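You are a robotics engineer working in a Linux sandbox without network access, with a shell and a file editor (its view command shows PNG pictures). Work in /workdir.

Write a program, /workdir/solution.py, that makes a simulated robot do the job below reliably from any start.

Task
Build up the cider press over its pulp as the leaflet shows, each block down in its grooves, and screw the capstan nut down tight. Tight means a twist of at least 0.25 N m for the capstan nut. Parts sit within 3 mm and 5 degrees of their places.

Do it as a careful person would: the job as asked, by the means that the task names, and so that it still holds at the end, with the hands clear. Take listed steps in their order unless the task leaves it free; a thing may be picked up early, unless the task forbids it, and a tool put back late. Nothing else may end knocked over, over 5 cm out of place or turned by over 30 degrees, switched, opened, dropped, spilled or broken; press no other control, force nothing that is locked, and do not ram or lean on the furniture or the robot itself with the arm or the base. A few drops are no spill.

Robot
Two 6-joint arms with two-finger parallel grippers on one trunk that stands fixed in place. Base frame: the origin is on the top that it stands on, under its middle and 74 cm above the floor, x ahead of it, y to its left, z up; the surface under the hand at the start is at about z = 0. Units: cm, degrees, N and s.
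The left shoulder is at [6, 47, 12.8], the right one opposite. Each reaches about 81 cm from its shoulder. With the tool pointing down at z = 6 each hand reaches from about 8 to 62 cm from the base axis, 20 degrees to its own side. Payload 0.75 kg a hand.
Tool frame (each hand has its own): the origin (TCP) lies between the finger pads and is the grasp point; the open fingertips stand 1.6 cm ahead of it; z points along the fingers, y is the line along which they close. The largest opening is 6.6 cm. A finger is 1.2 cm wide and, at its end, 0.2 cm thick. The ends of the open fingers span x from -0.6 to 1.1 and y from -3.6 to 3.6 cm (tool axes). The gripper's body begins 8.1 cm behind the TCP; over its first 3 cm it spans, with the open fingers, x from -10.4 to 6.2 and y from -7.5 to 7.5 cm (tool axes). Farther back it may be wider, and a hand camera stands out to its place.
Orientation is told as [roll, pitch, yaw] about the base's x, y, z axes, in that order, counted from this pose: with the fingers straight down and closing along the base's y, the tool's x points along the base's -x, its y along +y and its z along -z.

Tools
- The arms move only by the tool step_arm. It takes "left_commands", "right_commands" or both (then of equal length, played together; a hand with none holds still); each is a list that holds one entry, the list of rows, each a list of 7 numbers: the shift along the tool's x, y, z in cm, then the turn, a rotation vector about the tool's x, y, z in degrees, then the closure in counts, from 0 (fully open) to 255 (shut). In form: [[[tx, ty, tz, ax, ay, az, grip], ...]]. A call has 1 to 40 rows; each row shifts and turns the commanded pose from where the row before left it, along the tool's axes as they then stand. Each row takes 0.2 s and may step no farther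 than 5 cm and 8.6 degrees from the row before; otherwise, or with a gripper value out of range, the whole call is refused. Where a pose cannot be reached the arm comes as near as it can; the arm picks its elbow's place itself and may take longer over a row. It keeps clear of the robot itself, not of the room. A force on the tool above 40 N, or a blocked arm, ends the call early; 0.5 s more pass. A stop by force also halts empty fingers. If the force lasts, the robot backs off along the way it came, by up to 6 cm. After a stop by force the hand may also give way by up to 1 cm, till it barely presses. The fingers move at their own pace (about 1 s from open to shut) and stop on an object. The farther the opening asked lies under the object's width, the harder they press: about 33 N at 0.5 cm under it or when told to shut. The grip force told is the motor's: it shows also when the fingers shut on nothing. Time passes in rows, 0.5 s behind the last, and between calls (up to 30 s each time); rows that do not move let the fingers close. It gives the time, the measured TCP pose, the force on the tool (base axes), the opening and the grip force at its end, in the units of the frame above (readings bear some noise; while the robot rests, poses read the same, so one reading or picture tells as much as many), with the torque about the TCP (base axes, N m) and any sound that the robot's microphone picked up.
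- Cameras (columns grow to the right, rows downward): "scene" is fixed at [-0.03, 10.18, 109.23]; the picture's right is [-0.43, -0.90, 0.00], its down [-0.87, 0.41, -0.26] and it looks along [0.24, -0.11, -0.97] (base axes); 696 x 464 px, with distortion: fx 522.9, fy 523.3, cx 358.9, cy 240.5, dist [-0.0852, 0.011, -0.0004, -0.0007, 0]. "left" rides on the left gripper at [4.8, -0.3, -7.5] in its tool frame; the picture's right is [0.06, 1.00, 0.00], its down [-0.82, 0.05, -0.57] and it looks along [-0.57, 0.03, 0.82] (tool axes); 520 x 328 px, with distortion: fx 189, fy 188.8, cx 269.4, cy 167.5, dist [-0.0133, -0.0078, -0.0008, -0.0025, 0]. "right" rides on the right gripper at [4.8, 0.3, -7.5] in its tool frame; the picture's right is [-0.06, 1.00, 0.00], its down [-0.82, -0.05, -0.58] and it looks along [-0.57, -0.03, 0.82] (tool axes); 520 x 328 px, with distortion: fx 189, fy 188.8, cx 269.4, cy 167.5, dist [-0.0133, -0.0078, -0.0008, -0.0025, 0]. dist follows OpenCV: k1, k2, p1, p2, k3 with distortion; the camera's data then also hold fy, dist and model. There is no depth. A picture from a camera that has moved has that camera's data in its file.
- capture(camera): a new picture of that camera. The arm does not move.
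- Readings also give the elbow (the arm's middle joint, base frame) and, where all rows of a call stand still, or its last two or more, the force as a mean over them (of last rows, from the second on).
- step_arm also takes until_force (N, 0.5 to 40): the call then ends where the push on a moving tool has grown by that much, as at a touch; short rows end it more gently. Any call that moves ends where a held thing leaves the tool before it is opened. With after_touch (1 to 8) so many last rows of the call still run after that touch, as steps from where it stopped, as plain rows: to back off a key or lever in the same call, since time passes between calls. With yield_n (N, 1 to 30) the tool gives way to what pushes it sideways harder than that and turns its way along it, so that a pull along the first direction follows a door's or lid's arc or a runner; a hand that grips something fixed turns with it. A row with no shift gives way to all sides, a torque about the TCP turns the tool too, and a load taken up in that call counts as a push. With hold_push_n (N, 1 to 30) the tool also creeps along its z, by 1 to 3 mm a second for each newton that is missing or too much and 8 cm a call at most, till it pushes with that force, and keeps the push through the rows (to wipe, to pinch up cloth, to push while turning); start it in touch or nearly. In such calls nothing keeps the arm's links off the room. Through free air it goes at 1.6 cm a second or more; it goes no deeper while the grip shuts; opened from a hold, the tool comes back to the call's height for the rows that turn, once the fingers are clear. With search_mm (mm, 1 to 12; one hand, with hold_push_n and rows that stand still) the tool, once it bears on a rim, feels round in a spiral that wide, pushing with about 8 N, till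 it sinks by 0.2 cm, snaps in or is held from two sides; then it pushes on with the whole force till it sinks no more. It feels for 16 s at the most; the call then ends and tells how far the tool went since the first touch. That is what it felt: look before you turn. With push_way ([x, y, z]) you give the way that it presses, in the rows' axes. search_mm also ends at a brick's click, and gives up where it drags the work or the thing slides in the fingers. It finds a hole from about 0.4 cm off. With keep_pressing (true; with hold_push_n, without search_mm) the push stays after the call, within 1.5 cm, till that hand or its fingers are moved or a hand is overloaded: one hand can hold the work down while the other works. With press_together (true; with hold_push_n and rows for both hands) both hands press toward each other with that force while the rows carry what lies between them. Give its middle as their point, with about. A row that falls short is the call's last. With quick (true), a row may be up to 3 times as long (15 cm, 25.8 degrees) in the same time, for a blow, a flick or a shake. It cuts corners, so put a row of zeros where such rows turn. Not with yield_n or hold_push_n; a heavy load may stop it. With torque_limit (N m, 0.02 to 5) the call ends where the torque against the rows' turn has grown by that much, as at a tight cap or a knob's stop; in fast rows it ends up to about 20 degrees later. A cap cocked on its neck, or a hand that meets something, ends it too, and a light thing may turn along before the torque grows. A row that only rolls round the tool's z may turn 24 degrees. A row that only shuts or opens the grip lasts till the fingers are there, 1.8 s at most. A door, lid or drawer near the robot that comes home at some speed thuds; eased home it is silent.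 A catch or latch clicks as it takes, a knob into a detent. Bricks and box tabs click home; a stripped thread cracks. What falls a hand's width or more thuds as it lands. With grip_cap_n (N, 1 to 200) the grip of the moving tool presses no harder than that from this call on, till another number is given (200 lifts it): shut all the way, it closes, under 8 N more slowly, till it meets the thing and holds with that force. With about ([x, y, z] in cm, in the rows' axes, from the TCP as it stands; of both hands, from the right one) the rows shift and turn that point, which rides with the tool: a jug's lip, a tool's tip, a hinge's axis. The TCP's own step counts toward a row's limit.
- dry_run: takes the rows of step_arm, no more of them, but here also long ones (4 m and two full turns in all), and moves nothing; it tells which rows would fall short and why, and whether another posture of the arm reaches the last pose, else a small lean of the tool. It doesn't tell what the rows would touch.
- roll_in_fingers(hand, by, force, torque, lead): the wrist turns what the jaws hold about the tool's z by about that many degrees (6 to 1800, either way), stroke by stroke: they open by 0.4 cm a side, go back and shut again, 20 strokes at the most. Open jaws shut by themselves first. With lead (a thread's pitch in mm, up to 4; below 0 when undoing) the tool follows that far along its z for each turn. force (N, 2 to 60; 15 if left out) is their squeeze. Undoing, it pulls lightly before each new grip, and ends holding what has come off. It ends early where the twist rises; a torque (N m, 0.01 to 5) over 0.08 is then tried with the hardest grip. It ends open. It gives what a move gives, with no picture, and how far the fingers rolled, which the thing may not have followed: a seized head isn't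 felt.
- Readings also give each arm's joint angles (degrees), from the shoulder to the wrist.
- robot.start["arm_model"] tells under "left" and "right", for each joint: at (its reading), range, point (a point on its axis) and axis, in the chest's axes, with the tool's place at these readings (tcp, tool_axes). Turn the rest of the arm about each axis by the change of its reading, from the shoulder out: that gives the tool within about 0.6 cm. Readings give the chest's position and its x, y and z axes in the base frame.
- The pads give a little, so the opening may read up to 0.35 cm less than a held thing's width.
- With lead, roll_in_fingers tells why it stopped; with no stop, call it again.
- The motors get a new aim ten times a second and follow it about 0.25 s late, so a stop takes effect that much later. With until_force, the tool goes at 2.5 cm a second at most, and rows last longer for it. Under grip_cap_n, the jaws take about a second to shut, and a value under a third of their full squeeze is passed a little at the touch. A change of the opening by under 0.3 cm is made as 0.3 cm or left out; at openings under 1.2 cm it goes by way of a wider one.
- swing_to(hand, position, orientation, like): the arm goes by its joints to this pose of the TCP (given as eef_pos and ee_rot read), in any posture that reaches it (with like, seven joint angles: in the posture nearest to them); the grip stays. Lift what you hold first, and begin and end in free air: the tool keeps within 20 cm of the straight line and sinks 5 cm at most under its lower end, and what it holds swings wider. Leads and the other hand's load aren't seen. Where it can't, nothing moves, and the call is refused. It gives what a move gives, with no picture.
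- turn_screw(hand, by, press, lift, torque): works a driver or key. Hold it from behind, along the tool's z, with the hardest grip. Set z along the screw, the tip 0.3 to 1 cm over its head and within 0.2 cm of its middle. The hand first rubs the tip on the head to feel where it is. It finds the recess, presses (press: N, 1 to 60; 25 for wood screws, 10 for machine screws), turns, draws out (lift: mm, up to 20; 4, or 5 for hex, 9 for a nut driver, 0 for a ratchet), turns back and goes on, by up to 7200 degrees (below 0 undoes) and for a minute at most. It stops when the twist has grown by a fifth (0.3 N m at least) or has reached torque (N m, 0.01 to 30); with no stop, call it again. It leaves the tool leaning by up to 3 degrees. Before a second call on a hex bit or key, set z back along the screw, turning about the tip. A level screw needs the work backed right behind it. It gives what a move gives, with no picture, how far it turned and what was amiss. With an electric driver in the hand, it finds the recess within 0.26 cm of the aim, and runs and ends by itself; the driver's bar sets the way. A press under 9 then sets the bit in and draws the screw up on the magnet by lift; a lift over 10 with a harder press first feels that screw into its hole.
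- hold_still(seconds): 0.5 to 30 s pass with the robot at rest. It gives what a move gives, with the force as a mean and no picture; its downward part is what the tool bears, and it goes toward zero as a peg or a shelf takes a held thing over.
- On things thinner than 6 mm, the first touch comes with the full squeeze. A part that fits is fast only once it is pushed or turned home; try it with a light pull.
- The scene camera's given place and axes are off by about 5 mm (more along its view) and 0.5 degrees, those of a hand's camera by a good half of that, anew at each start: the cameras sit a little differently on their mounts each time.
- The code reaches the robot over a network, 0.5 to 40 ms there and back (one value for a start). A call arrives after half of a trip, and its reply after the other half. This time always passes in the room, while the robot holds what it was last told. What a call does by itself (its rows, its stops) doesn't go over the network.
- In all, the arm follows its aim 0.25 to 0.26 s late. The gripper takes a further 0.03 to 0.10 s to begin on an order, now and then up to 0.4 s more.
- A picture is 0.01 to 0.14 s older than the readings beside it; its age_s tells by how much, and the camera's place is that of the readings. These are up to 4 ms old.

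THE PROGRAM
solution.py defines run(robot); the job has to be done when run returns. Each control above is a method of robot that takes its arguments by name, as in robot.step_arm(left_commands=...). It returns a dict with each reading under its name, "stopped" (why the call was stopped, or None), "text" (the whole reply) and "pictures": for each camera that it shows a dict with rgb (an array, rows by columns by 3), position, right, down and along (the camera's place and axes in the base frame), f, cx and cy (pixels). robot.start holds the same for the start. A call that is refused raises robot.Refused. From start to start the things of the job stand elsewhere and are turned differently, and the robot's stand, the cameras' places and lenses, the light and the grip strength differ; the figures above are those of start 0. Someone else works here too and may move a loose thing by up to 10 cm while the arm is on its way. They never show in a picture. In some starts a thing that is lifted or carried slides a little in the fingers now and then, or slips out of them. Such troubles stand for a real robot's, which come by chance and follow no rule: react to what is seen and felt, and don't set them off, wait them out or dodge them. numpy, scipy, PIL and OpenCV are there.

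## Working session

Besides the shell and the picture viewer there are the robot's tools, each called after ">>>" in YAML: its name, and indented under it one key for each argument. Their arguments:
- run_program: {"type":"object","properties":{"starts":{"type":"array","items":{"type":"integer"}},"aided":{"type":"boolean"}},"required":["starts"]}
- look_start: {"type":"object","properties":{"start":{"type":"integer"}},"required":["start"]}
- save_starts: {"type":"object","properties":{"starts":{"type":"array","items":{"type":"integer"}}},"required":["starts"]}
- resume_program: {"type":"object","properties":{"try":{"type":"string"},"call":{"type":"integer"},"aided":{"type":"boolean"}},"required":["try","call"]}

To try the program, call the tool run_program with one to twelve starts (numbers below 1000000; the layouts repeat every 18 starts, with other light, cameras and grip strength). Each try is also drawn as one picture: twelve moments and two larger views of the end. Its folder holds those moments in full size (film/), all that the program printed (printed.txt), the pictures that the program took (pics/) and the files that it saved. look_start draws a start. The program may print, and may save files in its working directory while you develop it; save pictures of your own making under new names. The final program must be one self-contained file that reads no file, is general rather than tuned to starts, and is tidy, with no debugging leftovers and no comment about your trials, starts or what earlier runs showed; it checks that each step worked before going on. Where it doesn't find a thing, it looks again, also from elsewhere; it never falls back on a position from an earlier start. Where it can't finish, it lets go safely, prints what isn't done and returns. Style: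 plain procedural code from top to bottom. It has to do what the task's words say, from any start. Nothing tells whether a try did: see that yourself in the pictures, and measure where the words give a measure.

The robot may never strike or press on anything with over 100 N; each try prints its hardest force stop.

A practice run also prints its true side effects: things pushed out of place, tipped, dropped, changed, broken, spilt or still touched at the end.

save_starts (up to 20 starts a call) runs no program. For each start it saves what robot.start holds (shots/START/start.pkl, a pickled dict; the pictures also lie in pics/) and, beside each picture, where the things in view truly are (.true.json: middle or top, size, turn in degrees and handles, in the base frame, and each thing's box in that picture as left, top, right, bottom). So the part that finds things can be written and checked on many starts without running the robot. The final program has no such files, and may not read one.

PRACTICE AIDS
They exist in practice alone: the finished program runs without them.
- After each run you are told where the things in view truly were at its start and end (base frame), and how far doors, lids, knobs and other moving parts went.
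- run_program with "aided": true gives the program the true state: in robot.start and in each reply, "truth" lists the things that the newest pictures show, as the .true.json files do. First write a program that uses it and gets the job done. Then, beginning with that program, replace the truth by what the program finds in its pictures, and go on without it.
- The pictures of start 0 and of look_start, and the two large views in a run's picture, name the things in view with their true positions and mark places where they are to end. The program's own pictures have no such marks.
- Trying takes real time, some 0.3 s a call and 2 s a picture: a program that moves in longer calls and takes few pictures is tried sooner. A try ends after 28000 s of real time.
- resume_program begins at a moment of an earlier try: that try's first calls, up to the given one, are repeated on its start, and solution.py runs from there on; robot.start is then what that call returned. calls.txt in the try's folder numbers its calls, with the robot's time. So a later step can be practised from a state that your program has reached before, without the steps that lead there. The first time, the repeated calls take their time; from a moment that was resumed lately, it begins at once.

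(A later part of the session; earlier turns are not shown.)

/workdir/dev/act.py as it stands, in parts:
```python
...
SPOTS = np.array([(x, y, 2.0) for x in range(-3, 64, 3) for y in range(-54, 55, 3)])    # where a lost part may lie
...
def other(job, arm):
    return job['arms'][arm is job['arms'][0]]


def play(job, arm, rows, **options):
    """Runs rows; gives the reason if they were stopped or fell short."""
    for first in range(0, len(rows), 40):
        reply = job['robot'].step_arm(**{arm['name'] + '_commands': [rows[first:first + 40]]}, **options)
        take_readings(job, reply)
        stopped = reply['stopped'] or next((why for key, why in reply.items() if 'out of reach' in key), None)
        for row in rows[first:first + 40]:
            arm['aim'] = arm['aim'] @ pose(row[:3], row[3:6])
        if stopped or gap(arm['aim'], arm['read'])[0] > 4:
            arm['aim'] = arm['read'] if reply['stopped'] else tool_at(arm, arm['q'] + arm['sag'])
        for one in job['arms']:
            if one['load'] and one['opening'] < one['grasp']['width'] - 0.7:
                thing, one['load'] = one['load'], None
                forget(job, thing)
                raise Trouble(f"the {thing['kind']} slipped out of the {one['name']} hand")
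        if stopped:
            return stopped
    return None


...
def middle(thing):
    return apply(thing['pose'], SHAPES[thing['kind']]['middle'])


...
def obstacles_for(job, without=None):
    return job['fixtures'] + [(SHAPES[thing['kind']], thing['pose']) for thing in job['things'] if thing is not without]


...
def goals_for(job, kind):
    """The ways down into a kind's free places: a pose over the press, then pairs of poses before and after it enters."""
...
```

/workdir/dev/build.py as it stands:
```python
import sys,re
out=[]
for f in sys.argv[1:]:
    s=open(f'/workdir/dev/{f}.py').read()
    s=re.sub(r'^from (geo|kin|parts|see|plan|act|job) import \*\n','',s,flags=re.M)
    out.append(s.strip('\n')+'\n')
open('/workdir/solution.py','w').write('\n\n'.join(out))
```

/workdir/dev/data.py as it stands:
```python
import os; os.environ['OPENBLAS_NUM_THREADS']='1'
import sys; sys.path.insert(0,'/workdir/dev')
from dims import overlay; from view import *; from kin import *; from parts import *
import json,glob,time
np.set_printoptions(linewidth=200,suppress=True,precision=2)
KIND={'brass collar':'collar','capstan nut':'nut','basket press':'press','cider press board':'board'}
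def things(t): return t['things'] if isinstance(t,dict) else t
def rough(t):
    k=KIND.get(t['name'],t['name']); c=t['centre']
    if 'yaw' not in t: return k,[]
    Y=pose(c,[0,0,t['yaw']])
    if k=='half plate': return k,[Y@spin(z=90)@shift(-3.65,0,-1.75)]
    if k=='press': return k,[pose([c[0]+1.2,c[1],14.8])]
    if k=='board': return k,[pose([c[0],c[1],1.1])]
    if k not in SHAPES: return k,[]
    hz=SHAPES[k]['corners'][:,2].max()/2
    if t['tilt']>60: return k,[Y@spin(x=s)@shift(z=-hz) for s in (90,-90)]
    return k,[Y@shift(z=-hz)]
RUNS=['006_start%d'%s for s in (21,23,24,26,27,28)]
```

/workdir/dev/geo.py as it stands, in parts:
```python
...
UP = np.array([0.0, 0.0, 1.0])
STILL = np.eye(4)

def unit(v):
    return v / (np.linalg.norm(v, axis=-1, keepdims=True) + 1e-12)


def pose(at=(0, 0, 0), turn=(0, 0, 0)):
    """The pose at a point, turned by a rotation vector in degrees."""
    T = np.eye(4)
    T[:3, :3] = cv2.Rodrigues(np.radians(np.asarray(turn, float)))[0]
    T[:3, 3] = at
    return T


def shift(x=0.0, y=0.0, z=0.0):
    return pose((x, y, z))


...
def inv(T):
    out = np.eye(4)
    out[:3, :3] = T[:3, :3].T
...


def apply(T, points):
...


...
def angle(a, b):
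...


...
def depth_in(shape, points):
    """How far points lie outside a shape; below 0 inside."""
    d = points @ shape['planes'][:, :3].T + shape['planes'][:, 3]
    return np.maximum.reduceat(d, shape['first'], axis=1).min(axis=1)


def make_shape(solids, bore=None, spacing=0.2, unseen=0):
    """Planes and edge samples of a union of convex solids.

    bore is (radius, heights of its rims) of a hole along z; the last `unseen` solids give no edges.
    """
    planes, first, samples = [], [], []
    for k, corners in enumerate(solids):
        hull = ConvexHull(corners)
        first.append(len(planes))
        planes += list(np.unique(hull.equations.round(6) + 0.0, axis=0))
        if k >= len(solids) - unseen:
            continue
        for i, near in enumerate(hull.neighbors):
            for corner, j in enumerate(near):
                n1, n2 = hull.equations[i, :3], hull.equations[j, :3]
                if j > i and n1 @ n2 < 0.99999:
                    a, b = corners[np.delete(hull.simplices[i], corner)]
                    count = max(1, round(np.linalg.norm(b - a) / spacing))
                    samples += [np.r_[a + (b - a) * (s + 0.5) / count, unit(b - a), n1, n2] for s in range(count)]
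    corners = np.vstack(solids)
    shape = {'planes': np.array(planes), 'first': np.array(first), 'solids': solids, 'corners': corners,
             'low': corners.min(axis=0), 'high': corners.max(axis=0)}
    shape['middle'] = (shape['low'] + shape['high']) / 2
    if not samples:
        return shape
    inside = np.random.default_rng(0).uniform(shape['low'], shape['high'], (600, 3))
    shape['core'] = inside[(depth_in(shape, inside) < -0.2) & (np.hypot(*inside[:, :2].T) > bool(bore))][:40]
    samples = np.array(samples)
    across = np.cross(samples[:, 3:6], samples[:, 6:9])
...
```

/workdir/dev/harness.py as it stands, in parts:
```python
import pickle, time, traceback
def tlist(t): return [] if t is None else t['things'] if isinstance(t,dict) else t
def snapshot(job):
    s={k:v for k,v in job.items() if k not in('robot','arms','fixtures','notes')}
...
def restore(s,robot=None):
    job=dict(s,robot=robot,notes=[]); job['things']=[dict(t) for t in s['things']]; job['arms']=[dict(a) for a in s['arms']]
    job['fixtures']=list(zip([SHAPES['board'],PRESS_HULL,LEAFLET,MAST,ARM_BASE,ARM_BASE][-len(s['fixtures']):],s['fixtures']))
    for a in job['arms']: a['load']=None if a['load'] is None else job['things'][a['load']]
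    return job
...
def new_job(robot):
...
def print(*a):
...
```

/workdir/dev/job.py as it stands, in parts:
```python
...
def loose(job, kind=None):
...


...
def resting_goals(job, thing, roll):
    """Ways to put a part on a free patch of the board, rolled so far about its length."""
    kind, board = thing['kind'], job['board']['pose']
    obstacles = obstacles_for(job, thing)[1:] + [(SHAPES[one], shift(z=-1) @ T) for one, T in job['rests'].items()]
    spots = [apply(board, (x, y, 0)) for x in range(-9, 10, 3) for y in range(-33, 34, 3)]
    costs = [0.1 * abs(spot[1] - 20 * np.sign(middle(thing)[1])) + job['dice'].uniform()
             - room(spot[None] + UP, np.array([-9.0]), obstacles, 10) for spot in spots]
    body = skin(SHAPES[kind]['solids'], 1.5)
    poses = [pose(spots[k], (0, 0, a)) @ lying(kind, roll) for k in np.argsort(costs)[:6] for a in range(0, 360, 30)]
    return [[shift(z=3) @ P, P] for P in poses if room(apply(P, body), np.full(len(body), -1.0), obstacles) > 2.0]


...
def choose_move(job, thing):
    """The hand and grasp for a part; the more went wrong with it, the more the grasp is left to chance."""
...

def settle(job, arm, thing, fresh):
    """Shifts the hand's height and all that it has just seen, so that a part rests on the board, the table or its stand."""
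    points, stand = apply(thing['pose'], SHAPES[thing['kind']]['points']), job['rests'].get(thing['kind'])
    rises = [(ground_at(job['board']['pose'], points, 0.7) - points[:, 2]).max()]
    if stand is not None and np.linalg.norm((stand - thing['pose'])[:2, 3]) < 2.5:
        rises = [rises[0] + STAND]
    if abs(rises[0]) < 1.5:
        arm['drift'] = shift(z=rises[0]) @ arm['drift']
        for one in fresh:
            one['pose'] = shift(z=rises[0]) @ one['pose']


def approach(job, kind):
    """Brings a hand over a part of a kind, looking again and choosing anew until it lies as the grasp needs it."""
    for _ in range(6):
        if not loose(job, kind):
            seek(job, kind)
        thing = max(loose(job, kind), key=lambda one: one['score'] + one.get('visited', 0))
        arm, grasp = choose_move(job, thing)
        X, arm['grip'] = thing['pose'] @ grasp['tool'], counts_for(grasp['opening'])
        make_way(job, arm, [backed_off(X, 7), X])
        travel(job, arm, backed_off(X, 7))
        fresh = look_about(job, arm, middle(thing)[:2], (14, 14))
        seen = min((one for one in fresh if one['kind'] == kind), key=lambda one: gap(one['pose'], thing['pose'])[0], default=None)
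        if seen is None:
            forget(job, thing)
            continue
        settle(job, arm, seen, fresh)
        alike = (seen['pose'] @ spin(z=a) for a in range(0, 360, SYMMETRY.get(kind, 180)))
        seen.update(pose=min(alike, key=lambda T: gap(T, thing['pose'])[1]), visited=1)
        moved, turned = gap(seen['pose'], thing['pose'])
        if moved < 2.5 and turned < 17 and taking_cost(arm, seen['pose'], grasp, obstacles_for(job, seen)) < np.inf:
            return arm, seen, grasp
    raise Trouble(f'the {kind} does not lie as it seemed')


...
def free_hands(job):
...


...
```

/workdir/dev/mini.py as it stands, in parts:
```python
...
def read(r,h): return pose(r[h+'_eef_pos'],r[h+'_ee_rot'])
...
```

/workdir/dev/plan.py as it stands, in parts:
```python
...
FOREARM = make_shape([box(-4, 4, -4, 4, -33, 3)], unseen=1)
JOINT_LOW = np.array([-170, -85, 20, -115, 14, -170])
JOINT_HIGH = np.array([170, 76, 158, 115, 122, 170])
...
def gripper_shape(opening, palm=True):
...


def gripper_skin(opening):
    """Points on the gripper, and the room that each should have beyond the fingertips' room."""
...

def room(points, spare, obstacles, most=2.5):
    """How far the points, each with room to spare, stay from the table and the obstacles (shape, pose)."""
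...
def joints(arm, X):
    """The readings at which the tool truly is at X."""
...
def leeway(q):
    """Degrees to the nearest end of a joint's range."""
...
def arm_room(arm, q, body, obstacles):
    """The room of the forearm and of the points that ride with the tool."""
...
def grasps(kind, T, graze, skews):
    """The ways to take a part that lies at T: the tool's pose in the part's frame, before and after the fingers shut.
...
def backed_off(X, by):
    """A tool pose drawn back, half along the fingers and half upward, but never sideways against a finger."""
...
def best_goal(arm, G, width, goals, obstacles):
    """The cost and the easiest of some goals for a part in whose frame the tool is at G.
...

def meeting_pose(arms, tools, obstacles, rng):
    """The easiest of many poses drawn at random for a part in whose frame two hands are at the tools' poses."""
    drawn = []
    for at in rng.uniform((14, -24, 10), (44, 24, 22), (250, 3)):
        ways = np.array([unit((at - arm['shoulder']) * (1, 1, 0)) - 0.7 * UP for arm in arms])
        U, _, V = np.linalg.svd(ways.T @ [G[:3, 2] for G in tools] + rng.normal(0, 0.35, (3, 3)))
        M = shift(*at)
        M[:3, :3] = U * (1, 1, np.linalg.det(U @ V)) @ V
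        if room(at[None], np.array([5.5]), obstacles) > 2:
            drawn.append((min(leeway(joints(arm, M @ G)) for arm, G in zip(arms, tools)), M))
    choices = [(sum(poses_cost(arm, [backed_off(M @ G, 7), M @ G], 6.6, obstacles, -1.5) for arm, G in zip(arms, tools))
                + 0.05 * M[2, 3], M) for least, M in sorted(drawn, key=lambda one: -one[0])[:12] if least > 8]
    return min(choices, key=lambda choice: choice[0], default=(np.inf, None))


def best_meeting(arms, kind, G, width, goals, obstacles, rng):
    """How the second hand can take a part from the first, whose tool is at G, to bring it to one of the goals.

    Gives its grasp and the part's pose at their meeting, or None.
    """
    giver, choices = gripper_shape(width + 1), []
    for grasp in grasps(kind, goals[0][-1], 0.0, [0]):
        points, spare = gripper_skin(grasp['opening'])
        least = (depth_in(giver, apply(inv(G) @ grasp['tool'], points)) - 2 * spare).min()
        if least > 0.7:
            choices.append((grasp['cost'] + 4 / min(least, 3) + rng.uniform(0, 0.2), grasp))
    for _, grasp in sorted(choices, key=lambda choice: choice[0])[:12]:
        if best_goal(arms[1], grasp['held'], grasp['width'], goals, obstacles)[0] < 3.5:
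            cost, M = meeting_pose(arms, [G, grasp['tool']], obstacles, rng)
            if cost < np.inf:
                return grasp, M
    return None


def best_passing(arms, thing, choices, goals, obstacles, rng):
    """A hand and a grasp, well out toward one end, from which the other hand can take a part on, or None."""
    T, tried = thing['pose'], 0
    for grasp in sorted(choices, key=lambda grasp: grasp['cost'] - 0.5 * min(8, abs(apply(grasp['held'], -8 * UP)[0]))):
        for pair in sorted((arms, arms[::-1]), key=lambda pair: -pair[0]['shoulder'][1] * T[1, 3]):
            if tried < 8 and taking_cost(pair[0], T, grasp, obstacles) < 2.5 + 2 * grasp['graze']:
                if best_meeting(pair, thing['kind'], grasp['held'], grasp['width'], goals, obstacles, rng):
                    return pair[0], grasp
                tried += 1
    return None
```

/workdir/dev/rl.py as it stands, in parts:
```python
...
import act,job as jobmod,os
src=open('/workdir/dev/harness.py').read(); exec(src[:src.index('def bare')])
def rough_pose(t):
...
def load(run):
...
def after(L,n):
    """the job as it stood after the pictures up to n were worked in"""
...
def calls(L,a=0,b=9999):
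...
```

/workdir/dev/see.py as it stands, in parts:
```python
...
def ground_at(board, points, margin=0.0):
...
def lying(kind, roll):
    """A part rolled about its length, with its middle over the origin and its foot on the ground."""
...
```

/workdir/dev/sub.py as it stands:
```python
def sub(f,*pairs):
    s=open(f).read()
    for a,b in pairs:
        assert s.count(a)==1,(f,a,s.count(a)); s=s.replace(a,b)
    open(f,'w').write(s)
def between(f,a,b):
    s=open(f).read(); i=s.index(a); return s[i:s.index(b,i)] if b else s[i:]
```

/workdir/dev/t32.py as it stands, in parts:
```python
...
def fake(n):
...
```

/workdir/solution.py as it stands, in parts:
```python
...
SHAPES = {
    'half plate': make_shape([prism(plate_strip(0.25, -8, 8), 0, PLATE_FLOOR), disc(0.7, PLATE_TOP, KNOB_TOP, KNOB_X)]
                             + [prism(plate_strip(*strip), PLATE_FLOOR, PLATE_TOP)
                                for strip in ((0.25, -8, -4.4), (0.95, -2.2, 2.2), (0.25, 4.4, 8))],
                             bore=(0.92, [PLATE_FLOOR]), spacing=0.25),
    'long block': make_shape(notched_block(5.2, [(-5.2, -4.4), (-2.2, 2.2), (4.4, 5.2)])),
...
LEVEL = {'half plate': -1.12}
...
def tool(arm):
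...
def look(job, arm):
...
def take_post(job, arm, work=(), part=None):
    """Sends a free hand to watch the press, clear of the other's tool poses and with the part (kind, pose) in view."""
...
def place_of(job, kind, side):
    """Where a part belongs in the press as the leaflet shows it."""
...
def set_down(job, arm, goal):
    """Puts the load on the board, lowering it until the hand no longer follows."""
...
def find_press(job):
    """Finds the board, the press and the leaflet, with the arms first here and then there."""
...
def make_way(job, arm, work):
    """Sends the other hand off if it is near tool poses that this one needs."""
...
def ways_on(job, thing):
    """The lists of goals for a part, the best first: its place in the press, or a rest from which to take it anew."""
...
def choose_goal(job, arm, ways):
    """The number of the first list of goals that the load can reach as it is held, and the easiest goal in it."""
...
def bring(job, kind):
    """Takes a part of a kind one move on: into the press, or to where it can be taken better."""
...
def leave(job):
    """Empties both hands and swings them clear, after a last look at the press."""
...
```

```bash
cd /workdir/dev; export OPENBLAS_NUM_THREADS=1; python3 - <<'E'
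from sub import *
sub('job.py',(between('job.py','def settle','def approach'),'''def settle(job, arm, thing, fresh):
    """Shifts the hand's height and all that it has just seen, so that a part rests on the board, the table or its stand."""
    points = apply(thing['pose'], SHAPES[thing['kind']]['points'])
    rise = (ground_at(job['board']['pose'], points, 0.7) - points[:, 2]).max()
    if np.linalg.norm((job['rests'].get(thing['kind'], STILL) - thing['pose'])[:2, 3]) < 5:
        rise = min(rise, rise + STAND, key=abs)
    if abs(rise) < 1.5:
        arm['drift'] = shift(z=rise) @ arm['drift']
        for one in fresh:
            one['pose'] = shift(z=rise) @ one['pose']


'''),("(SHAPES[one], shift(z=-1) @ T)","(SHAPES[one], shift(z=-STAND) @ T)"))
E
cat > t41.py <<'E'
from t32 import *
def describe(job,th):
    t0=time.time(); arm,g=choose_move(job,th); t1=time.time()
    s='%s %s up%s: %s site%s lean%d op%.1f gr%.1f %ds'%(th['kind'],middle(th).round(),th['pose'][2,:3].round(1),arm['name'],g['site'][:3,3].round(1),angle(-(th['pose']@g['tool'])[:3,2],UP),g['opening'],g['graze'],t1-t0)
    pair=[arm,other(job,arm)]
    m=best_meeting(pair,th['kind'],g['held'],g['width'],goals_for(job,th['kind']),obstacles_for(job,th),job['dice'])
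    if m:
        h,M=m; pts,sp=gripper_skin(h['opening'])
        s+=' -> taker site%s lean%d room%.1f at%s tilts %d %d q %s %s %ds'%(h['site'][:3,3].round(1),angle(-h['tool'][:3,2],UP),depth_in(gripper_shape(g['width']+1),apply(inv(g['held'])@h['tool'],pts)).min(),M[:3,3].round(),angle(-(M@g['held'])[:3,2],UP),angle(-(M@h['tool'])[:3,2],UP),joints(pair[0],M@g['held']).round(),joints(pair[1],M@h['tool']).round(),time.time()-t1)
    print(s,flush=True)
def fill(job,kind):
    for k in LEVEL:
        if k==kind: break
        for th in loose(job,k): th['pose']=goals_for(job,k)[0][-1]; th['placed']=True
if __name__=='__main__':
  for n in (3,5,9,14):
    job=fake(n)
    for th in loose(job):
        if abs(th['pose'][2,2])<.5: fill(job,th['kind']); describe(job,th)
  for kind in('long block','dark block','nut'):
    job=fake(0); fill(job,kind); th=loose(job,kind)[0]; th['pose']=pose((24,-24,1.1),(0,0,20))@lying(kind,180); describe(job,th)
E
python3 t41.py
```

```text
long block [16.  1.  1.] up[0. 1. 0.]: left site[4.7 0.  1.3] lean15 op3.9 gr0.0 13s -> taker site[-3.3  0.   1.4] lean7 room4.6 at[ 36. -16.  20.] tilts 60 48 q [-71.  51.  35.  43.  48.  70.] [ 23.   4. 106.  53.  59. 119.] 3s
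dark block [ 26. -43.   1.] up[0. 1. 0.]: right site[2.4 0.3 1.3] lean22 op5.2 gr0.0 5s -> taker site[-2.2  0.   1.8] lean22 room3.3 at[15.  8. 18.] tilts 65 35 q [ 68.  22.  96.  83.  40. 133.] [ -89.   -2.  103.   29.   55. -147.] 3s
long block [17. -2.  1.] up[0. 1. 0.]: right site[-4.7  0.   1.3] lean7 op3.9 gr0.0 8s -> taker site[3.3 0.  1.4] lean7 room3.7 at[ 29. -20.  20.] tilts 42 49 q [ 26.   1. 102.  42.  59.  19.] [-68.  49.  38. -23.  49. 132.] 3s
dark block [ 52. -13.   1.] up[0. 1. 0.]: right site[-3.8  0.   1.3] lean27 op3.9 gr0.7 36s
long block [ 16. -14.   1.] up[0. 1. 0.]: right site[4.7 0.  1.3] lean22 op5.2 gr0.0 3s
long block [ 24. -24.   2.] up[ 0.  0. -1.]: right site[-2.2  0.   1.4] lean37 op4.6 gr0.0 3s -> taker site[3.3 0.  1.4] lean15 room3.3 at[ 35. -21.  21.] tilts 104 56 q [   9.   28.  107.   97.  103. -108.] [-60.  55.  31. -33.  46.  11.] 2s
dark block [ 24. -24.   2.] up[ 0.  0. -1.]: right site[-2.2  0.   1.4] lean37 op4.6 gr0.0 3s
nut [ 24. -24.   2.] up[ 0.  0. -1.]: right site[0.  0.  1.6] lean0 op6.6 gr0.0 2s
```

```bash
cd /workdir/dev; export OPENBLAS_NUM_THREADS=1; python3 - <<'E'
from sub import *
sub('plan.py',(between('plan.py','def meeting_pose','def best_meeting'),'''def meeting_pose(arms, tools, obstacles, rng):
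    """An easy pose for a part in whose frame two hands are at the tools' poses, found by trying at random, or None."""
    body, best, most = gripper_skin(6.6), None, -np.inf
    for attempt in range(700):
        if attempt < 250:
            M = shift(*rng.uniform((14, -20, 9), (40, 20, 20)))
            ways = np.array([unit((M[:3, 3] - arm['shoulder']) * (1, 1, 0)) - 0.7 * UP for arm in arms])
            U, _, V = np.linalg.svd(ways.T @ [G[:3, 2] for G in tools] + rng.normal(0, 0.35, (3, 3)))
            M[:3, :3] = U * (1, 1, np.linalg.det(U @ V)) @ V
        else:
            M = best @ pose(*rng.normal(0, [[3], [12]], (2, 3)) * rng.uniform())
        ease = room(M[None, :3, 3], np.array([6.0]), obstacles)
        for arm, X in ((arm, backed_off(M @ G, by)) for by in (0, 7) for arm, G in zip(arms, tools)):
            if ease - 0.02 * M[2, 3] > most:
                q = joints(arm, X)
                ease = min(ease, leeway(q) / 8)
                ease = min(ease, arm_room(arm, q, body, obstacles)) if ease - 0.02 * M[2, 3] > most else ease
        if ease - 0.02 * M[2, 3] > most:
            best, most = M, ease - 0.02 * M[2, 3]
    return best if most > 0.6 else None


'''),
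("""            cost, M = meeting_pose(arms, [G, grasp['tool']], obstacles, rng)
            if cost < np.inf:
""","""            M = meeting_pose(arms, [G, grasp['tool']], obstacles, rng)
            if M is not None:
"""))
E
python3 t41.py
```

```text
long block [16.  1.  1.] up[0. 1. 0.]: left site[4.7 0.  1.3] lean15 op3.9 gr0.0 9s -> taker site[-3.3  0.   1.4] lean7 room4.6 at[ 15. -13.  12.] tilts 34 62 q [-75.  47.  45. -16.  56. 141.] [111.   2. 135. -89.  52.   7.] 3s
dark block [ 26. -43.   1.] up[0. 1. 0.]: right site[2.4 0.3 1.3] lean22 op5.2 gr0.0 5s -> taker site[-2.2  0.   1.8] lean22 room3.3 at[22. 22. 13.] tilts 48 51 q [  78.   53.   45.    6.   34. -129.] [-22. -17. 137. -62.  52.  -1.] 3s
long block [17. -2.  1.] up[0. 1. 0.]: right site[-4.7  0.   1.3] lean7 op3.9 gr0.0 6s -> taker site[3.3 0.  1.8] lean15 room4.0 at[ 23. -15.  10.] tilts 57 35 q [ 33.  12. 122.  82.  49. -28.] [-79.  43.  61.  10.  42. -85.] 3s
dark block [ 52. -13.   1.] up[0. 1. 0.]: right site[-3.8  0.   1.3] lean27 op3.9 gr0.7 27s
long block [ 16. -14.   1.] up[0. 1. 0.]: right site[4.7 0.  1.3] lean22 op5.2 gr0.0 4s
long block [ 24. -24.   2.] up[ 0.  0. -1.]: right site[-2.2  0.   1.4] lean37 op4.6 gr0.0 5s -> taker site[3.3 0.  1.4] lean15 room3.3 at[10. 11. 13.] tilts 65 92 q [  70.   42.   70.   74.   62. -122.] [-124.   34.  128.   92.   92. -144.] 3s
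dark block [ 24. -24.   2.] up[ 0.  0. -1.]: right site[-2.2  0.   1.4] lean37 op4.6 gr0.0 5s -> taker site[3.3 0.  1.8] lean15 room3.2 at[20. 12. 24.] tilts 59 97 q [ 83.  29.  66. -39.  34.  46.] [-31.  21. 119. -95.  96. 140.] 3s
nut [ 24. -24.   2.] up[ 0.  0. -1.]: right site[0.  0.  1.6] lean0 op6.6 gr0.0 2s -> taker site[0.  0.  1.6] lean15 room2.8 at[22. 19. 20.] tilts 77 105 q [ 70.  46.  63. 101.  25. -95.] [ -19.   16.  141. -104.  101. -122.] 2s
```

```bash
cd /workdir/dev; export OPENBLAS_NUM_THREADS=1; cat > t42.py <<'E'
from t41 import *
import plan
job=fake(14)
th=[t for t in loose(job) if abs(t['pose'][2,2])<.5][0]; fill(job,th['kind'])
bg,mp=plan.best_goal,plan.meeting_pose
def bg2(*a):
    r=bg(*a)
    if V: print('  goal',a[0]['name'],a[1][:3,3].round(1),round(angle(-a[1][:3,2],UP)),r[0])
    return r
def mp2(*a):
    r=mp(*a); print('  meet',r is not None); return r
V=False
plan.best_goal,plan.meeting_pose=bg2,mp2
arm,g=choose_move(job,th); print(g['held'].round(2)); V=True
for k in range(2): print(best_meeting([arm,other(job,arm)],th['kind'],g['held'],g['width'],goals_for(job,th['kind']),obstacles_for(job,th),job['dice']) is not None)
E
python3 t42.py
```

```text
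  meet True
[[-0.92 -0.   -0.38  5.41]
 [ 0.38 -0.   -0.92  0.79]
 [ 0.   -1.    0.    1.3 ]
 [ 0.    0.    0.    1.  ]]
  goal left [-1.7  0.   2.3] 15 inf
  goal left [-2.8  0.   2.3] 15 inf
  goal left [-2.7  0.   2.3] 8 inf
  goal left [-1.7  0.   2.7] 15 inf
  goal left [-1.8  0.   2.2] 23 inf
  goal left [-1.2  0.   2.5] 23 inf
  goal left [-2.9  0.   2.2] 23 3.6983235280356235
  goal left [-0.7  0.   2.2] 23 inf
  goal left [-2.1  0.   2.5] 15 inf
  goal left [-2.3  0.   2.5] 23 inf
  goal left [-2.7  0.   2.7] 8 inf
  goal left [-1.9  0.   2.1] 30 inf
False
  goal left [-2.7  0.   2.3] 8 inf
  goal left [-1.7  0.   2.3] 15 inf
  goal left [-1.2  0.   2.5] 23 inf
  goal left [-2.1  0.   2.5] 15 inf
  goal left [-2.7  0.   2.7] 8 inf
  goal left [-1.7  0.   2.7] 15 inf
  goal left [-1.8  0.   2.2] 23 inf
  goal left [-3.8  0.   2.3] 8 2.1427621500354928
  meet True
True
```

```bash
cd /workdir/dev; export OPENBLAS_NUM_THREADS=1; python3 - <<'E'
from sub import *
sub('plan.py',(between('plan.py','    giver, choices = gripper_shape','def best_passing'),'''    giver, choices, fit_ones = gripper_shape(width + 1), [], []
    for grasp in grasps(kind, goals[0][-1], 0.0, [0]):
        points, spare = gripper_skin(grasp['opening'])
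        least = (depth_in(giver, apply(inv(G) @ grasp['tool'], points)) - 2 * spare).min()
        if least > 0.7:
            choices.append((grasp['cost'] + 3 / min(least, 2.5) + rng.uniform(0, 0.2), grasp))
    for cost, grasp in sorted(choices, key=first):
        if cost + 0.55 < min(map(first, fit_ones), default=np.inf):
            fit_ones.append((cost + best_goal(arms[1], grasp['held'], grasp['width'], goals, obstacles)[0], grasp))
    for cost, grasp in sorted(fit_ones, key=first)[:3]:
        M = meeting_pose(arms, [G, grasp['tool']], obstacles, rng) if cost < np.inf else None
        if M is not None:
            return grasp, M
    return None


'''),("if tried < 8 and","if tried < 6 and"))
sub('geo.py',("def unit(v):","def first(pair):\n    return pair[0]\n\n\ndef unit(v):"),
 ("    planes, first, samples = [], [], []","    planes, starts, samples = [], [], []"),("        first.append(len(planes))","        starts.append(len(planes))"),("'first': np.array(first)","'starts': np.array(starts)"))
import re
for f in ('geo.py','plan.py','see.py','act.py','job.py'):
    s=open(f).read(); s=s.replace("shape['first']","shape['starts']").replace("key=lambda choice: choice[0]","key=first").replace('fit_ones','able'); open(f,'w').write(s)
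s=open('act.py').read()
s=s.replace("for first in range(0, len(rows), 40):","for batch in (rows[k:k + 40] for k in range(0, len(rows), 40)):").replace("rows[first:first + 40]","batch"); open('act.py','w').write(s)
E
grep -n "first" *.py | grep -v "^t[0-9]\|^d[0-9]" | head -30; python3 t41.py
```

```text
act.py:358:    X = min(choices, key=first)[1]
act.py:545:            return min(choices, key=first)[1], lean
geo.py:14:def first(pair):
geo.py:291:    """Like fit, but first slides the shape over the picture by up to reach cm, after each of some moves."""
job.py:27:    """Finds the board, the press and the leaflet, with the arms first here and then there."""
job.py:84:    """Takes stock with a hand's camera, whose pose is first mended by the edges of the board and the press."""
job.py:150:    """The lists of goals for a part, the best first: its place in the press, a rest upright, any other rest."""
job.py:208:    """The number of the first list of goals that the load can reach as it is held, and the easiest goal in it."""
plan.py:86:    """Joint angles along straight lines through the corners (the first left out), a row apart."""
plan.py:240:    """How the second hand can take a part from the first, whose tool is at G, to bring it to one of the goals.
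plan.py:250:    for cost, grasp in sorted(choices, key=first):
plan.py:251:        if cost + 0.55 < min(map(first, able), default=np.inf):
plan.py:253:    for cost, grasp in sorted(able, key=first)[:3]:
see.py:55:    return max(choices, key=first)[1]
see.py:149:    _, T, share = max(choices, key=first)
long block [16.  1.  1.] up[0. 1. 0.]: left site[4.7 0.8 1.3] lean22 op5.2 gr0.0 12s -> taker site[-2.2  0.   1.8] lean22 room5.4 at[20. 13. 18.] tilts 52 48 q [-37.  -3. 117. -59.  54. 149.] [  70.   31.   70.   35.   40. -145.] 7s
dark block [ 26. -43.   1.] up[0. 1. 0.]: right site[2.4 0.3 1.3] lean22 op5.2 gr0.0 10s -> taker site[-2.2  0.   1.8] lean22 room3.3 at[22. 22. 13.] tilts 48 51 q [  78.   53.   45.    6.   34. -129.] [-22. -17. 137. -62.  52.  -1.] 7s
long block [17. -2.  1.] up[0. 1. 0.]: right site[-4.7  0.   1.3] lean7 op3.9 gr0.0 13s -> taker site[2.2 0.  1.8] lean22 room3.8 at[ 3. 19.  9.] tilts 64 44 q [ 79.  55.  54.  73.  38. -13.] [-127.   19.  106.   37.   84.    9.] 7s
dark block [ 52. -13.   1.] up[0. 1. 0.]: right site[-3.8  0.   1.3] lean27 op3.9 gr0.7 47s -> taker site[3.3 0.  1.8] lean7 room4.5 at[19. 17. 15.] tilts 46 71 q [74. 49. 41. 17. 47. 13.] [-111.    9.  132.   79.   74.   14.] 8s
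long block [ 16. -14.   1.] up[0. 1. 0.]: right site[4.7 0.  1.3] lean22 op5.2 gr0.0 9s -> taker site[-2.2  0.   1.8] lean22 room5.1 at[  9. -15.   9.] tilts 59 43 q [125.  17. 125. -71.  65.   6.] [-77.  43.  65. -38.  40. -27.] 7s
long block [ 24. -24.   2.] up[ 0.  0. -1.]: right site[-2.2  0.   1.4] lean37 op4.6 gr0.0 8s -> taker site[2.2 0.  1.8] lean22 room2.4 at[25. 20. 27.] tilts 86 79 q [ 61.  51.  42.  87.  45. -68.] [-17. -26. 138. -91.  61. -92.] 6s
dark block [ 24. -24.   2.] up[ 0.  0. -1.]: right site[-2.2  0.   1.4] lean37 op4.6 gr0.0 8s -> taker site[3.3 0.  1.8] lean7 room3.2 at[28. 20. 21.] tilts 69 80 q [ 64.  50.  43.  57.  35. -56.] [-11.   1. 136. -93.  75. -50.] 5s
nut [ 24. -24.   2.] up[ 0.  0. -1.]: right site[0.  0.  1.6] lean0 op6.6 gr0.0 3s -> taker site[0.  0.  1.6] lean22 room2.7 at[ 24. -11.  14.] tilts 97 65 q [  35.   34.  119.  105.   91. -103.] [-82.  33.  89. 100.  27. 110.] 2s
```

```bash
cd /workdir/dev; export OPENBLAS_NUM_THREADS=1; python3 - <<'E'
from sub import *
sub('plan.py',("""            M = shift(*rng.uniform((14, -20, 9), (40, 20, 20)))
""","""            M = shift(*rng.uniform(*MEETING_SPACE))
"""),("""* rng.uniform())
        ease =""","""* rng.uniform())
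            M[:3, 3] = np.clip(M[:3, 3], *MEETING_SPACE)
        ease ="""),
("JOINT_LOW =","MEETING_SPACE = (17, -24, 9), (42, 24, 24)      # where both hands reach\nJOINT_LOW ="))
sub('harness.py',("    job=dict(s,robot=robot,notes=[]);","    job=dict({'odds':np.ones(len(SPOTS)),'looks':0},**s); job.update(robot=robot,notes=[]);"),
("            return r\n","            if time.process_time()>CPU_CAP and name=='capture': raise RuntimeError('cpu cap')\n            return r\n"),
("import pickle, time, traceback\n","import pickle, time, traceback\nCPU_CAP=800\n"))
E
cat > x6.py <<'E'
_seat,_set_grip=seat,set_grip
def seat(job,kind,side): return place_of(job,kind,side)
def set_grip(job,arm,opening):
    p=other(job,arm)
    if opening==0 and p['load']:
        th=p['load']; d=th['pose'][:3,0]*np.sign((tool(p)-tool(arm))[:3,3]@th['pose'][:3,0]); step=tool(arm)[:3,:3].T@d*0.5
        r=job['robot'].dry_run(**{arm['name']+'_commands':[[[*map(float,step),0,0,0,arm['grip']]]*14]})
        pts,_=gripper_skin(arm['opening']); sh=gripper_shape(p['opening'])
        print('rooms',[round(depth_in(sh,apply(inv(tool(p))@shift(*d*0.5*k)@tool(arm),pts)).min(),1) for k in range(0,15,2)])
        SPY.said.append(r['text'][:600])
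    _set_grip(job,arm,opening)
def insert(job,arm,goal):
    goal=choose_goal(job,arm,list(ways_on(job,arm['load']))[1:])[1]
    make_way(job,arm,[P@inv(arm['hold']) for P in goal]); set_down(job,arm,goal)
def check_place(job,arm,thing): look(job,arm)
def _run(robot):
    job=new_job(robot); find_press(job)
    for arm in job['arms']: take_post(job,arm)
    th=min(loose(job,'long block')+loose(job,'dark block'),key=lambda t:t['pose'][2,2]); th['visited']=5
    for k in range(3):
        try:
            if k: free_hands(job)
            bring(job,th['kind']); break
        except Trouble as t: print(t); job['troubles']+=1
    leave(job)
E
python3 build.py geo kin parts see plan act job harness x6; cd ..; python3 -c "import solution"; python3 -m pyflakes solution.py 2>/dev/null | head
```

```text
(no output)
```

>>> run_program:
  starts: [3,5,9,14]
  aided: true

```text
start 3: the program ran to its end; ended at 114 s after 40 calls; force stops 0; side effects: juicing lower0 is still touched; picture: runs/022_start3/film.png
truly, at the start (base frame, cm): half plate middle [20.1, 20.7, 2.9], turned 158.0 degrees; half plate middle [41.7, 19.7, 2.9], turned -113.0 degrees; long block middle [16.0, 1.3, 1.0], turned 94.0 degrees; long block middle [44.4, -26.2, 2.4], turned 90.0 degrees; dark block middle [26.5, -22.0, 2.4], turned 0.0 degrees; dark block middle [47.3, -7.7, 2.4], turned 104.0 degrees; thrust bar middle [31.0, 35.0, 2.7], turned 0.0 degrees; brass collar middle [38.0, -30.5, 2.4], turned -90.0 degrees; capstan nut middle [23.8, -33.3, 2.3], turned 61.0 degrees; basket press middle [32.8, 0.5, 11.9], turned -90.0 degrees; cider press board middle [34.0, 0.5, 1.3], turned -90.0 degrees; cider press leaflet middle [62.2, 11.5, 13.3], turned -90.0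 degrees
truly, at the end (base frame, cm): half plate middle [20.1, 20.7, 2.9], turned 158.0 degrees; half plate middle [41.7, 19.7, 2.9], turned -113.0 degrees; long block middle [16.8, 4.6, 27.3], turned 118.0 degrees; long block middle [44.4, -26.2, 2.4], turned 90.0 degrees; dark block middle [26.5, -22.0, 2.4], turned 0.0 degrees; dark block middle [47.3, -7.7, 2.4], turned 104.0 degrees; thrust bar middle [31.0, 35.0, 2.7], turned 0.0 degrees; brass collar middle [38.0, -30.5, 2.4], turned -90.0 degrees; capstan nut middle [23.8, -33.3, 2.3], turned 61.0 degrees; basket press middle [32.8, 0.5, 11.9], turned -90.0 degrees; cider press board middle [34.0, 0.5, 1.3], turned -90.0 degrees; cider press leaflet middle [62.2, 11.5, 13.3], turned -90.0 degrees
27 rooms [np.float64(5.5), np.float64(5.3), np.float64(4.3), np.float64(3.3), np.float64(2.3)
32 the long block cannot be put anywhere as it is held
33 the long block cannot be put anywhere as it is held
34 the long block cannot be put anywhere as it is held
35 While leaving, the long block cannot be put anywhere as it is held.
37 While leaving, the long block cannot be put anywhere as it is held.
38 While leaving, the long block cannot be put anywhere as it is held.
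39 While leaving, the long block cannot be put anywhere as it is held.
calls 40 cpu 61

start 5: the program ran to its end; ended at 117 s after 40 calls; force stops 0; side effects: none; picture: runs/022_start5/film.png
truly, at the start (base frame, cm): half plate middle [22.0, 20.5, 2.9], turned -31.0 degrees; half plate middle [39.2, 22.0, 2.9], turned -90.0 degrees; long block middle [17.6, -33.5, 1.3], turned 88.0 degrees; long block middle [37.2, -38.3, 2.4], turned 140.0 degrees; dark block middle [26.0, -43.4, 1.0], turned 10.0 degrees; dark block middle [45.4, -21.0, 2.4], turned 156.0 degrees; thrust bar middle [31.0, 35.0, 2.7], turned 0.0 degrees; brass collar middle [38.0, -30.5, 2.4], turned -90.0 degrees; capstan nut middle [24.4, -28.9, 2.3], turned 77.0 degrees; basket press middle [32.8, 0.5, 11.9], turned -90.0 degrees; yellow t-shirt middle [42.8, 60.9, 3.3], its own corners (two of the hem, then the upper outer ends) [[41.3, 56.5, 0.1], [40.9, 62.0, 0.1], [40.9, 70.8, 0.1], [48.0, 56.4, 0.1]], the middle of its top edge [43.0, 63.9, 5.7], 19% lying open; cider press board middle [34.0, 0.5, 1.3], turned -90.0 degrees
truly, at the end (base frame, cm): half plate middle [22.0, 20.5, 2.9], turned -31.0 degrees; half plate middle [39.2, 22.0, 2.9], turned -90.0 degrees; long block middle [17.6, -33.5, 1.3], turned 88.0 degrees; long block middle [37.2, -38.3, 2.4], turned 140.0 degrees; dark block middle [30.8, 18.3, 2.4], turned -90.0 degrees; dark block middle [45.4, -21.0, 2.4], turned 156.0 degrees; thrust bar middle [31.0, 35.0, 2.7], turned 0.0 degrees; brass collar middle [38.0, -30.5, 2.4], turned -90.0 degrees; capstan nut middle [24.4, -28.9, 2.3], turned 77.0 degrees; yellow t-shirt middle [42.8, 60.9, 3.3], its own corners (two of the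 hem, then the upper outer ends) [[41.3, 56.5, 0.1], [40.9, 62.0, 0.1], [40.9, 70.8, 0.1], [48.0, 56.4, 0.1]], the middle of its top edge [43.0, 63.9, 5.7], 19% lying open
23 rooms [np.float64(3.8), np.float64(3.1), np.float64(2.6), np.float64(1.6), np.float64(0.7)
calls 40 cpu 55

start 9: the program ran to its end; ended at 198 s after 62 calls; force stops 0; side effects: none; picture: runs/022_start9/film.png
truly, at the start (base frame, cm): half plate middle [24.1, 19.9, 2.9], turned -141.0 degrees; half plate middle [40.7, 20.8, 2.9], turned -80.0 degrees; long block middle [16.6, -2.1, 1.0], turned -85.0 degrees; long block middle [36.4, -23.0, 2.4], turned -39.0 degrees; dark block middle [17.4, -26.8, 2.1], turned 5.0 degrees; dark block middle [51.9, -13.1, 1.0], turned 93.0 degrees; thrust bar middle [31.0, 35.0, 2.7], turned 0.0 degrees; brass collar middle [38.0, -30.5, 2.4], turned -90.0 degrees; capstan nut middle [20.0, -37.6, 2.3], turned 176.0 degrees; basket press middle [32.8, 0.5, 11.9], turned -90.0 degrees; cider press board middle [34.0, 0.5, 1.3], turned -90.0 degrees; cider press leaflet middle [63.4, 1.5, 13.3], turned -91.0 degrees
truly, at the end (base frame, cm): half plate middle [24.1, 19.9, 2.9], turned -141.0 degrees; half plate middle [40.6, 20.8, 2.9], turned -80.0 degrees; long block middle [16.6, -2.1, 1.0], turned -85.0 degrees; long block middle [36.3, -23.0, 2.4], turned -39.0 degrees; dark block middle [17.3, -26.7, 2.1], turned 5.0 degrees; dark block middle [30.7, 15.2, 2.4], turned 60.0 degrees; thrust bar middle [31.0, 35.0, 2.7], turned 0.0 degrees; brass collar middle [37.9, -30.5, 2.4], turned -90.0 degrees; capstan nut middle [19.9, -37.6, 2.3], turned 176.0 degrees; yellow t-shirt middle [42.8, 60.9, 3.3], its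 own corners (two of the hem, then the upper outer ends) [[41.3, 56.5, 0.1], [40.9, 62.0, 0.1], [40.9, 70.8, 0.1], [48.0, 56.4, 0.1]], the middle of its top edge [43.0, 63.9, 5.7], 19% lying open
22 the right hand is held back
27 the right hand is held back
45 rooms [np.float64(5.6), np.float64(4.8), np.float64(3.9), np.float64(3.0), np.float64(2.2)
calls 62 cpu 110

start 14: the program ran to its end; ended at 174 s after 62 calls; force stops 0; side effects: none; picture: runs/022_start14/film.png
truly, at the start (base frame, cm): half plate middle [18.8, 23.0, 2.8], turned -28.0 degrees; half plate middle [44.7, 21.2, 2.9], turned -115.0 degrees; long block middle [15.7, -14.0, 1.0], turned 99.0 degrees; long block middle [46.3, -27.1, 2.4], turned -73.0 degrees; dark block middle [26.5, -25.2, 2.4], turned -24.0 degrees; dark block middle [46.0, -14.0, 2.4], turned 159.0 degrees; thrust bar middle [31.0, 35.0, 2.7], turned 0.0 degrees; brass collar middle [38.0, -30.5, 2.4], turned -90.0 degrees; capstan nut middle [24.9, -36.7, 2.3], turned 71.0 degrees; basket press middle [32.8, 0.5, 11.9], turned -90.0 degrees; cider press board middle [34.0, 0.5, 1.3], turned -90.0 degrees; cider press leaflet middle [64.4, -5.5, 13.3], turned -93.0 degrees
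truly, at the end (base frame, cm): half plate middle [18.8, 23.0, 2.8], turned -28.0 degrees; half plate middle [44.7, 21.2, 2.9], turned -115.0 degrees; long block middle [25.3, -17.3, 2.4], turned -30.0 degrees; long block middle [46.3, -27.1, 2.4], turned -73.0 degrees; dark block middle [26.5, -25.2, 2.4], turned -24.0 degrees; dark block middle [46.0, -14.0, 2.4], turned 159.0 degrees; thrust bar middle [31.0, 35.0, 2.7], turned 0.0 degrees; brass collar middle [38.0, -30.5, 2.4], turned -90.0 degrees; capstan nut middle [24.9, -36.7, 2.3], turned 71.0 degrees; yellow t-shirt middle [42.8, 60.9, 3.3], its own corners (two of the hem, then the upper outer ends) [[41.3, 56.5, 0.1], [40.9, 62.0, 0.1], [40.9, 70.8, 0.1], [48.0, 56.4, 0.1]], the middle of its top edge [43.0, 63.9, 5.7], 19% lying open
26 rooms [np.float64(4.9), np.float64(3.9), np.float64(3.1), np.float64(2.6), np.float64(1.6)
31 the long block cannot be put anywhere as it is held
calls 62 cpu 86
```

```bash
cd /workdir/dev; export OPENBLAS_NUM_THREADS=1; python3 - <<'E'
from rl import *
for s in (3,9,14):
    L=load('022:%d'%s); print('==',s); calls(L,12 if s!=9 else 16,36 if s!=9 else 30)
    e=[e for e in L if e['call']=='capture' and 'regard_load' in e['stack'] and 'pass_over' in e['stack']][0]
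    j=after(L,e['n']); a=[a for a in j['arms'] if a['load']][0]
    print(a['name'],inv(a['hold']).round(2),a['grasp']['held'].round(2),sep='\n')
E
```

```text
== 3
12 68.5 _run/take/line_up l5 p[16.03, 6.22, 1.97] F[1 0 4] op3.91 
13 69.6 _run/take/set_grip l1 p[15.98, 6.19, 1.96] F[ 0 -1  5] op2.49 
14 71.4 _run/glide l6 p[15.92, 6.12, 6.3] F[  0   0 -10] op2.48 
15  _run/regard_load/look left
16 80.0 _run/pass_over/travel l10 p[16.46, 9.04, 16.66] F[ 7 -8 -2] op2.48 
17  _run/pass_over/look left
18 86.7 _run/pass_over/travel r27 p[15.94, -1.33, 21.84] F[ 2 13  3] op4.61 
19  _run/pass_over/look right
20 89.0 _run/pass_over/take r7 p[17.95, -0.05, 17.56] F[0 1 5] op4.61 
21  _run/pass_over/take right
22 90.8 _run/pass_over/take r4 p[18.78, 0.92, 15.42] F[0 1 4] op4.61 
23 91.7 _run/pass_over/take r2 p[18.91, 0.92, 16.08] F[ 2 10 -2] op4.61 
24 92.7 _run/pass_over/take r2 p[18.85, 0.92, 15.45] F[-1 -6  1] op4.61 
25 93.6 _run/pass_over/take r2 p[18.95, 0.92, 16.07] F[ 1 11 -1] op4.61 
26 94.5 _run/pass_over/take r2 p[18.97, 0.95, 15.45] F[-1 -2  3] op4.61 
27  _run/pass_over/take 
    !! rooms [np.float64(5.5), np.float64(5.3), np.float64(4.3), np.float64(3.3), np.float64(2.3), np.float64(1.4), np.float64(0.4), np.float64(-0.6)]
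    every row is in reach
28 95.7 _run/pass_over/take r1 p[18.96, 0.95, 15.42] F[-2 -6  2] op1.89 
29 96.6 _run/pass_over/let_go l2 p[16.38, 9.15, 16.71] F[ 3 -3 -2] op2.48 
30 97.5 _run/pass_over/let_go l1 p[16.35, 9.15, 16.81] F[ 2 -2 -1] op3.58 
31 99.2 _run/pass_over/let_go l6 p[18.85, 11.9, 19.52] F[-1 -1 -7] op3.58 
32  _run/pass_over/regard_load right
    !! the long block cannot be put anywhere as it is held
33 101.6 _run/free_hands/get_clear r3 p[18.91, 0.58, 17.26] F[ 0  2 -7] op1.89 
    !! the long block cannot be put anywhere as it is held
34 103.3 _run/free_hands/get_clear r3 p[18.92, 0.49, 19.11] F[ 0  2 -7] op1.89 
    !! the long block cannot be put anywhere as it is held
35 105.1 _run/leave/free_hands r3 p[18.91, 0.59, 21.17] F[ 0  0 -8] op1.89 
    !! While leaving, the long block cannot be put anywhere as it is held.
36 107.4 _run/leave/free_hands l6 p[21.27, 14.8, 22.2] F[-1  0 -7] op3.58 
right
[[-0.96  0.   -0.27  3.93]
 [ 0.    1.    0.01 -0.03]
 [ 0.27  0.01 -0.96  2.22]
 [ 0.    0.    0.    1.  ]]
[[-0.97  0.   -0.26  3.9 ]
 [ 0.    1.    0.    0.  ]
 [ 0.26  0.   -0.97  2.28]
 [ 0.    0.    0.    1.  ]]
== 9
16 76.7 _run/take/line_up r2 p[53.0, -18.81, 5.32] F[-11  -4  20] op5.08 
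17 77.7 _run/take/line_up r2 p[53.01, -18.81, 5.22] F[-10  -6  23] op5.01 
18 78.6 _run/take/line_up r2 p[53.02, -18.8, 5.22] F[-15  -7  24] op5.04 
19  _run/take/look right
20 80.7 _run/take/line_up r5 p[53.26, -18.56, 2.34] F[-5 -9 24] op4.97 
21 81.8 _run/take/line_up r3 p[53.22, -18.54, 2.34] F[ 3 -6 12] op5.01 
22 83.0 _run/take/line_up r3 p[53.27, -18.55, 2.33] F[-22 -15  25] op4.9 
    !! the right hand is held back
23 84.7 _run/free_hands/get_clear r6 p[52.18, -19.72, 4.02] F[11  3 -6] op5.2 
24 96.4 _run/approach/travel r3 p[52.26, -20.13, 7.88] F[ 0  0 -7] op3.91 
25  _run/approach/look_about right
26 106.4 _run/take/line_up r5 p[52.27, -18.45, 4.11] F[ 0 -1  4] op3.91 
27 107.4 _run/take/line_up r2 p[52.57, -18.63, 4.59] F[ 8  1 -6] op3.91 
    !! the right hand is held back
28 109.1 _run/free_hands/get_clear r6 p[52.47, -20.32, 8.34] F[ 1  1 -8] op3.91 
29 121.4 _run/approach/travel r2 p[52.87, -20.71, 9.52] F[ 5  0 -6] op3.91 
30  _run/approach/look_about right
left
[[-0.97  0.   -0.25  3.94]
 [ 0.    1.    0.   -0.11]
 [ 0.25  0.   -0.97  2.14]
 [ 0.    0.    0.    1.  ]]
[[-0.97  0.   -0.26  3.9 ]
 [ 0.    1.    0.    0.  ]
 [ 0.26  0.   -0.97  2.28]
 [ 0.    0.    0.    1.  ]]
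== 14
12 65.9 _run/take/line_up r4 p[14.62, -8.24, 1.77] F[-1  2  5] op5.19 
13 66.8 _run/take/line_up r2 p[14.4, -8.47, 1.84] F[-1 -3 -3] op5.19 
14 68.0 _run/take/set_grip r1 p[14.37, -8.51, 1.86] F[ 0  5 -1] op2.49 
15 69.7 _run/glide r6 p[14.35, -8.53, 6.04] F[-1  1 -8] op2.49 
16  _run/regard_load/look right
17 85.2 _run/pass_over/travel r26 p[29.92, -18.76, 14.47] F[2 1 4] op2.49 
18  _run/pass_over/look right
19 90.2 _run/pass_over/travel l15 p[22.23, -11.46, 22.22] F[-4 16 -5] op4.61 
20  _run/pass_over/look left
21 92.6 _run/pass_over/take l7 p[22.82, -12.84, 17.93] F[-1  6  1] op4.61 
22  _run/pass_over/take left
23 94.5 _run/pass_over/take l5 p[22.86, -14.09, 15.97] F[-4 14 -2] op4.61 
24 95.4 _run/pass_over/take l2 p[22.98, -14.02, 15.49] F[ 2 -7  4] op4.61 
25 96.4 _run/pass_over/take l2 p[22.89, -14.11, 15.74] F[  2 -12  -2] op4.61 
26  _run/pass_over/take 
    !! rooms [np.float64(4.9), np.float64(3.9), np.float64(3.1), np.float64(2.6), np.float64(1.6), np.float64(0.9), np.float64(0.2), np.float64(-0.6)]
    every row is in reach
27 97.5 _run/pass_over/take l1 p[22.92, -14.1, 15.92] F[ 0  0 -1] op1.94 
28 98.4 _run/pass_over/let_go r2 p[29.95, -18.85, 14.3] F[ 8  0 -4] op2.49 
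29 99.3 _run/pass_over/let_go r1 p[29.9, -18.83, 14.39] F[ 5  2 -3] op3.6 
30 101.1 _run/pass_over/let_go r6 p[29.27, -22.9, 16.29] F[10  4 -4] op3.6 
31  _run/pass_over/regard_load left
    !! the long block cannot be put anywhere as it is held
32 103.6 _run/free_hands/get_clear l4 p[22.84, -14.21, 18.05] F[-4 20 -7] op1.94 
33 105.9 _run/free_hands/get_clear l6 p[22.88, -15.27, 5.95] F[-3 23 -1] op1.94 
34  _run/free_hands/get_clear left
35 107.4 _run/free_hands/get_clear l2 p[23.01, -15.69, 4.23] F[-2  9  1] op1.94 
36 108.9 _run/free_hands/get_clear l5 p[23.05, -15.6, 3.02] F[ 1 -5  4] op1.94 
left
[[-0.86  0.03 -0.52  3.02]
 [ 0.02  1.    0.02 -0.16]
 [ 0.52  0.01 -0.86  2.27]
 [ 0.    0.    0.    1.  ]]
[[-0.87  0.   -0.5   3.  ]
 [ 0.    1.    0.    0.  ]
 [ 0.5   0.   -0.87  2.09]
 [ 0.    0.    0.    1.  ]]
```

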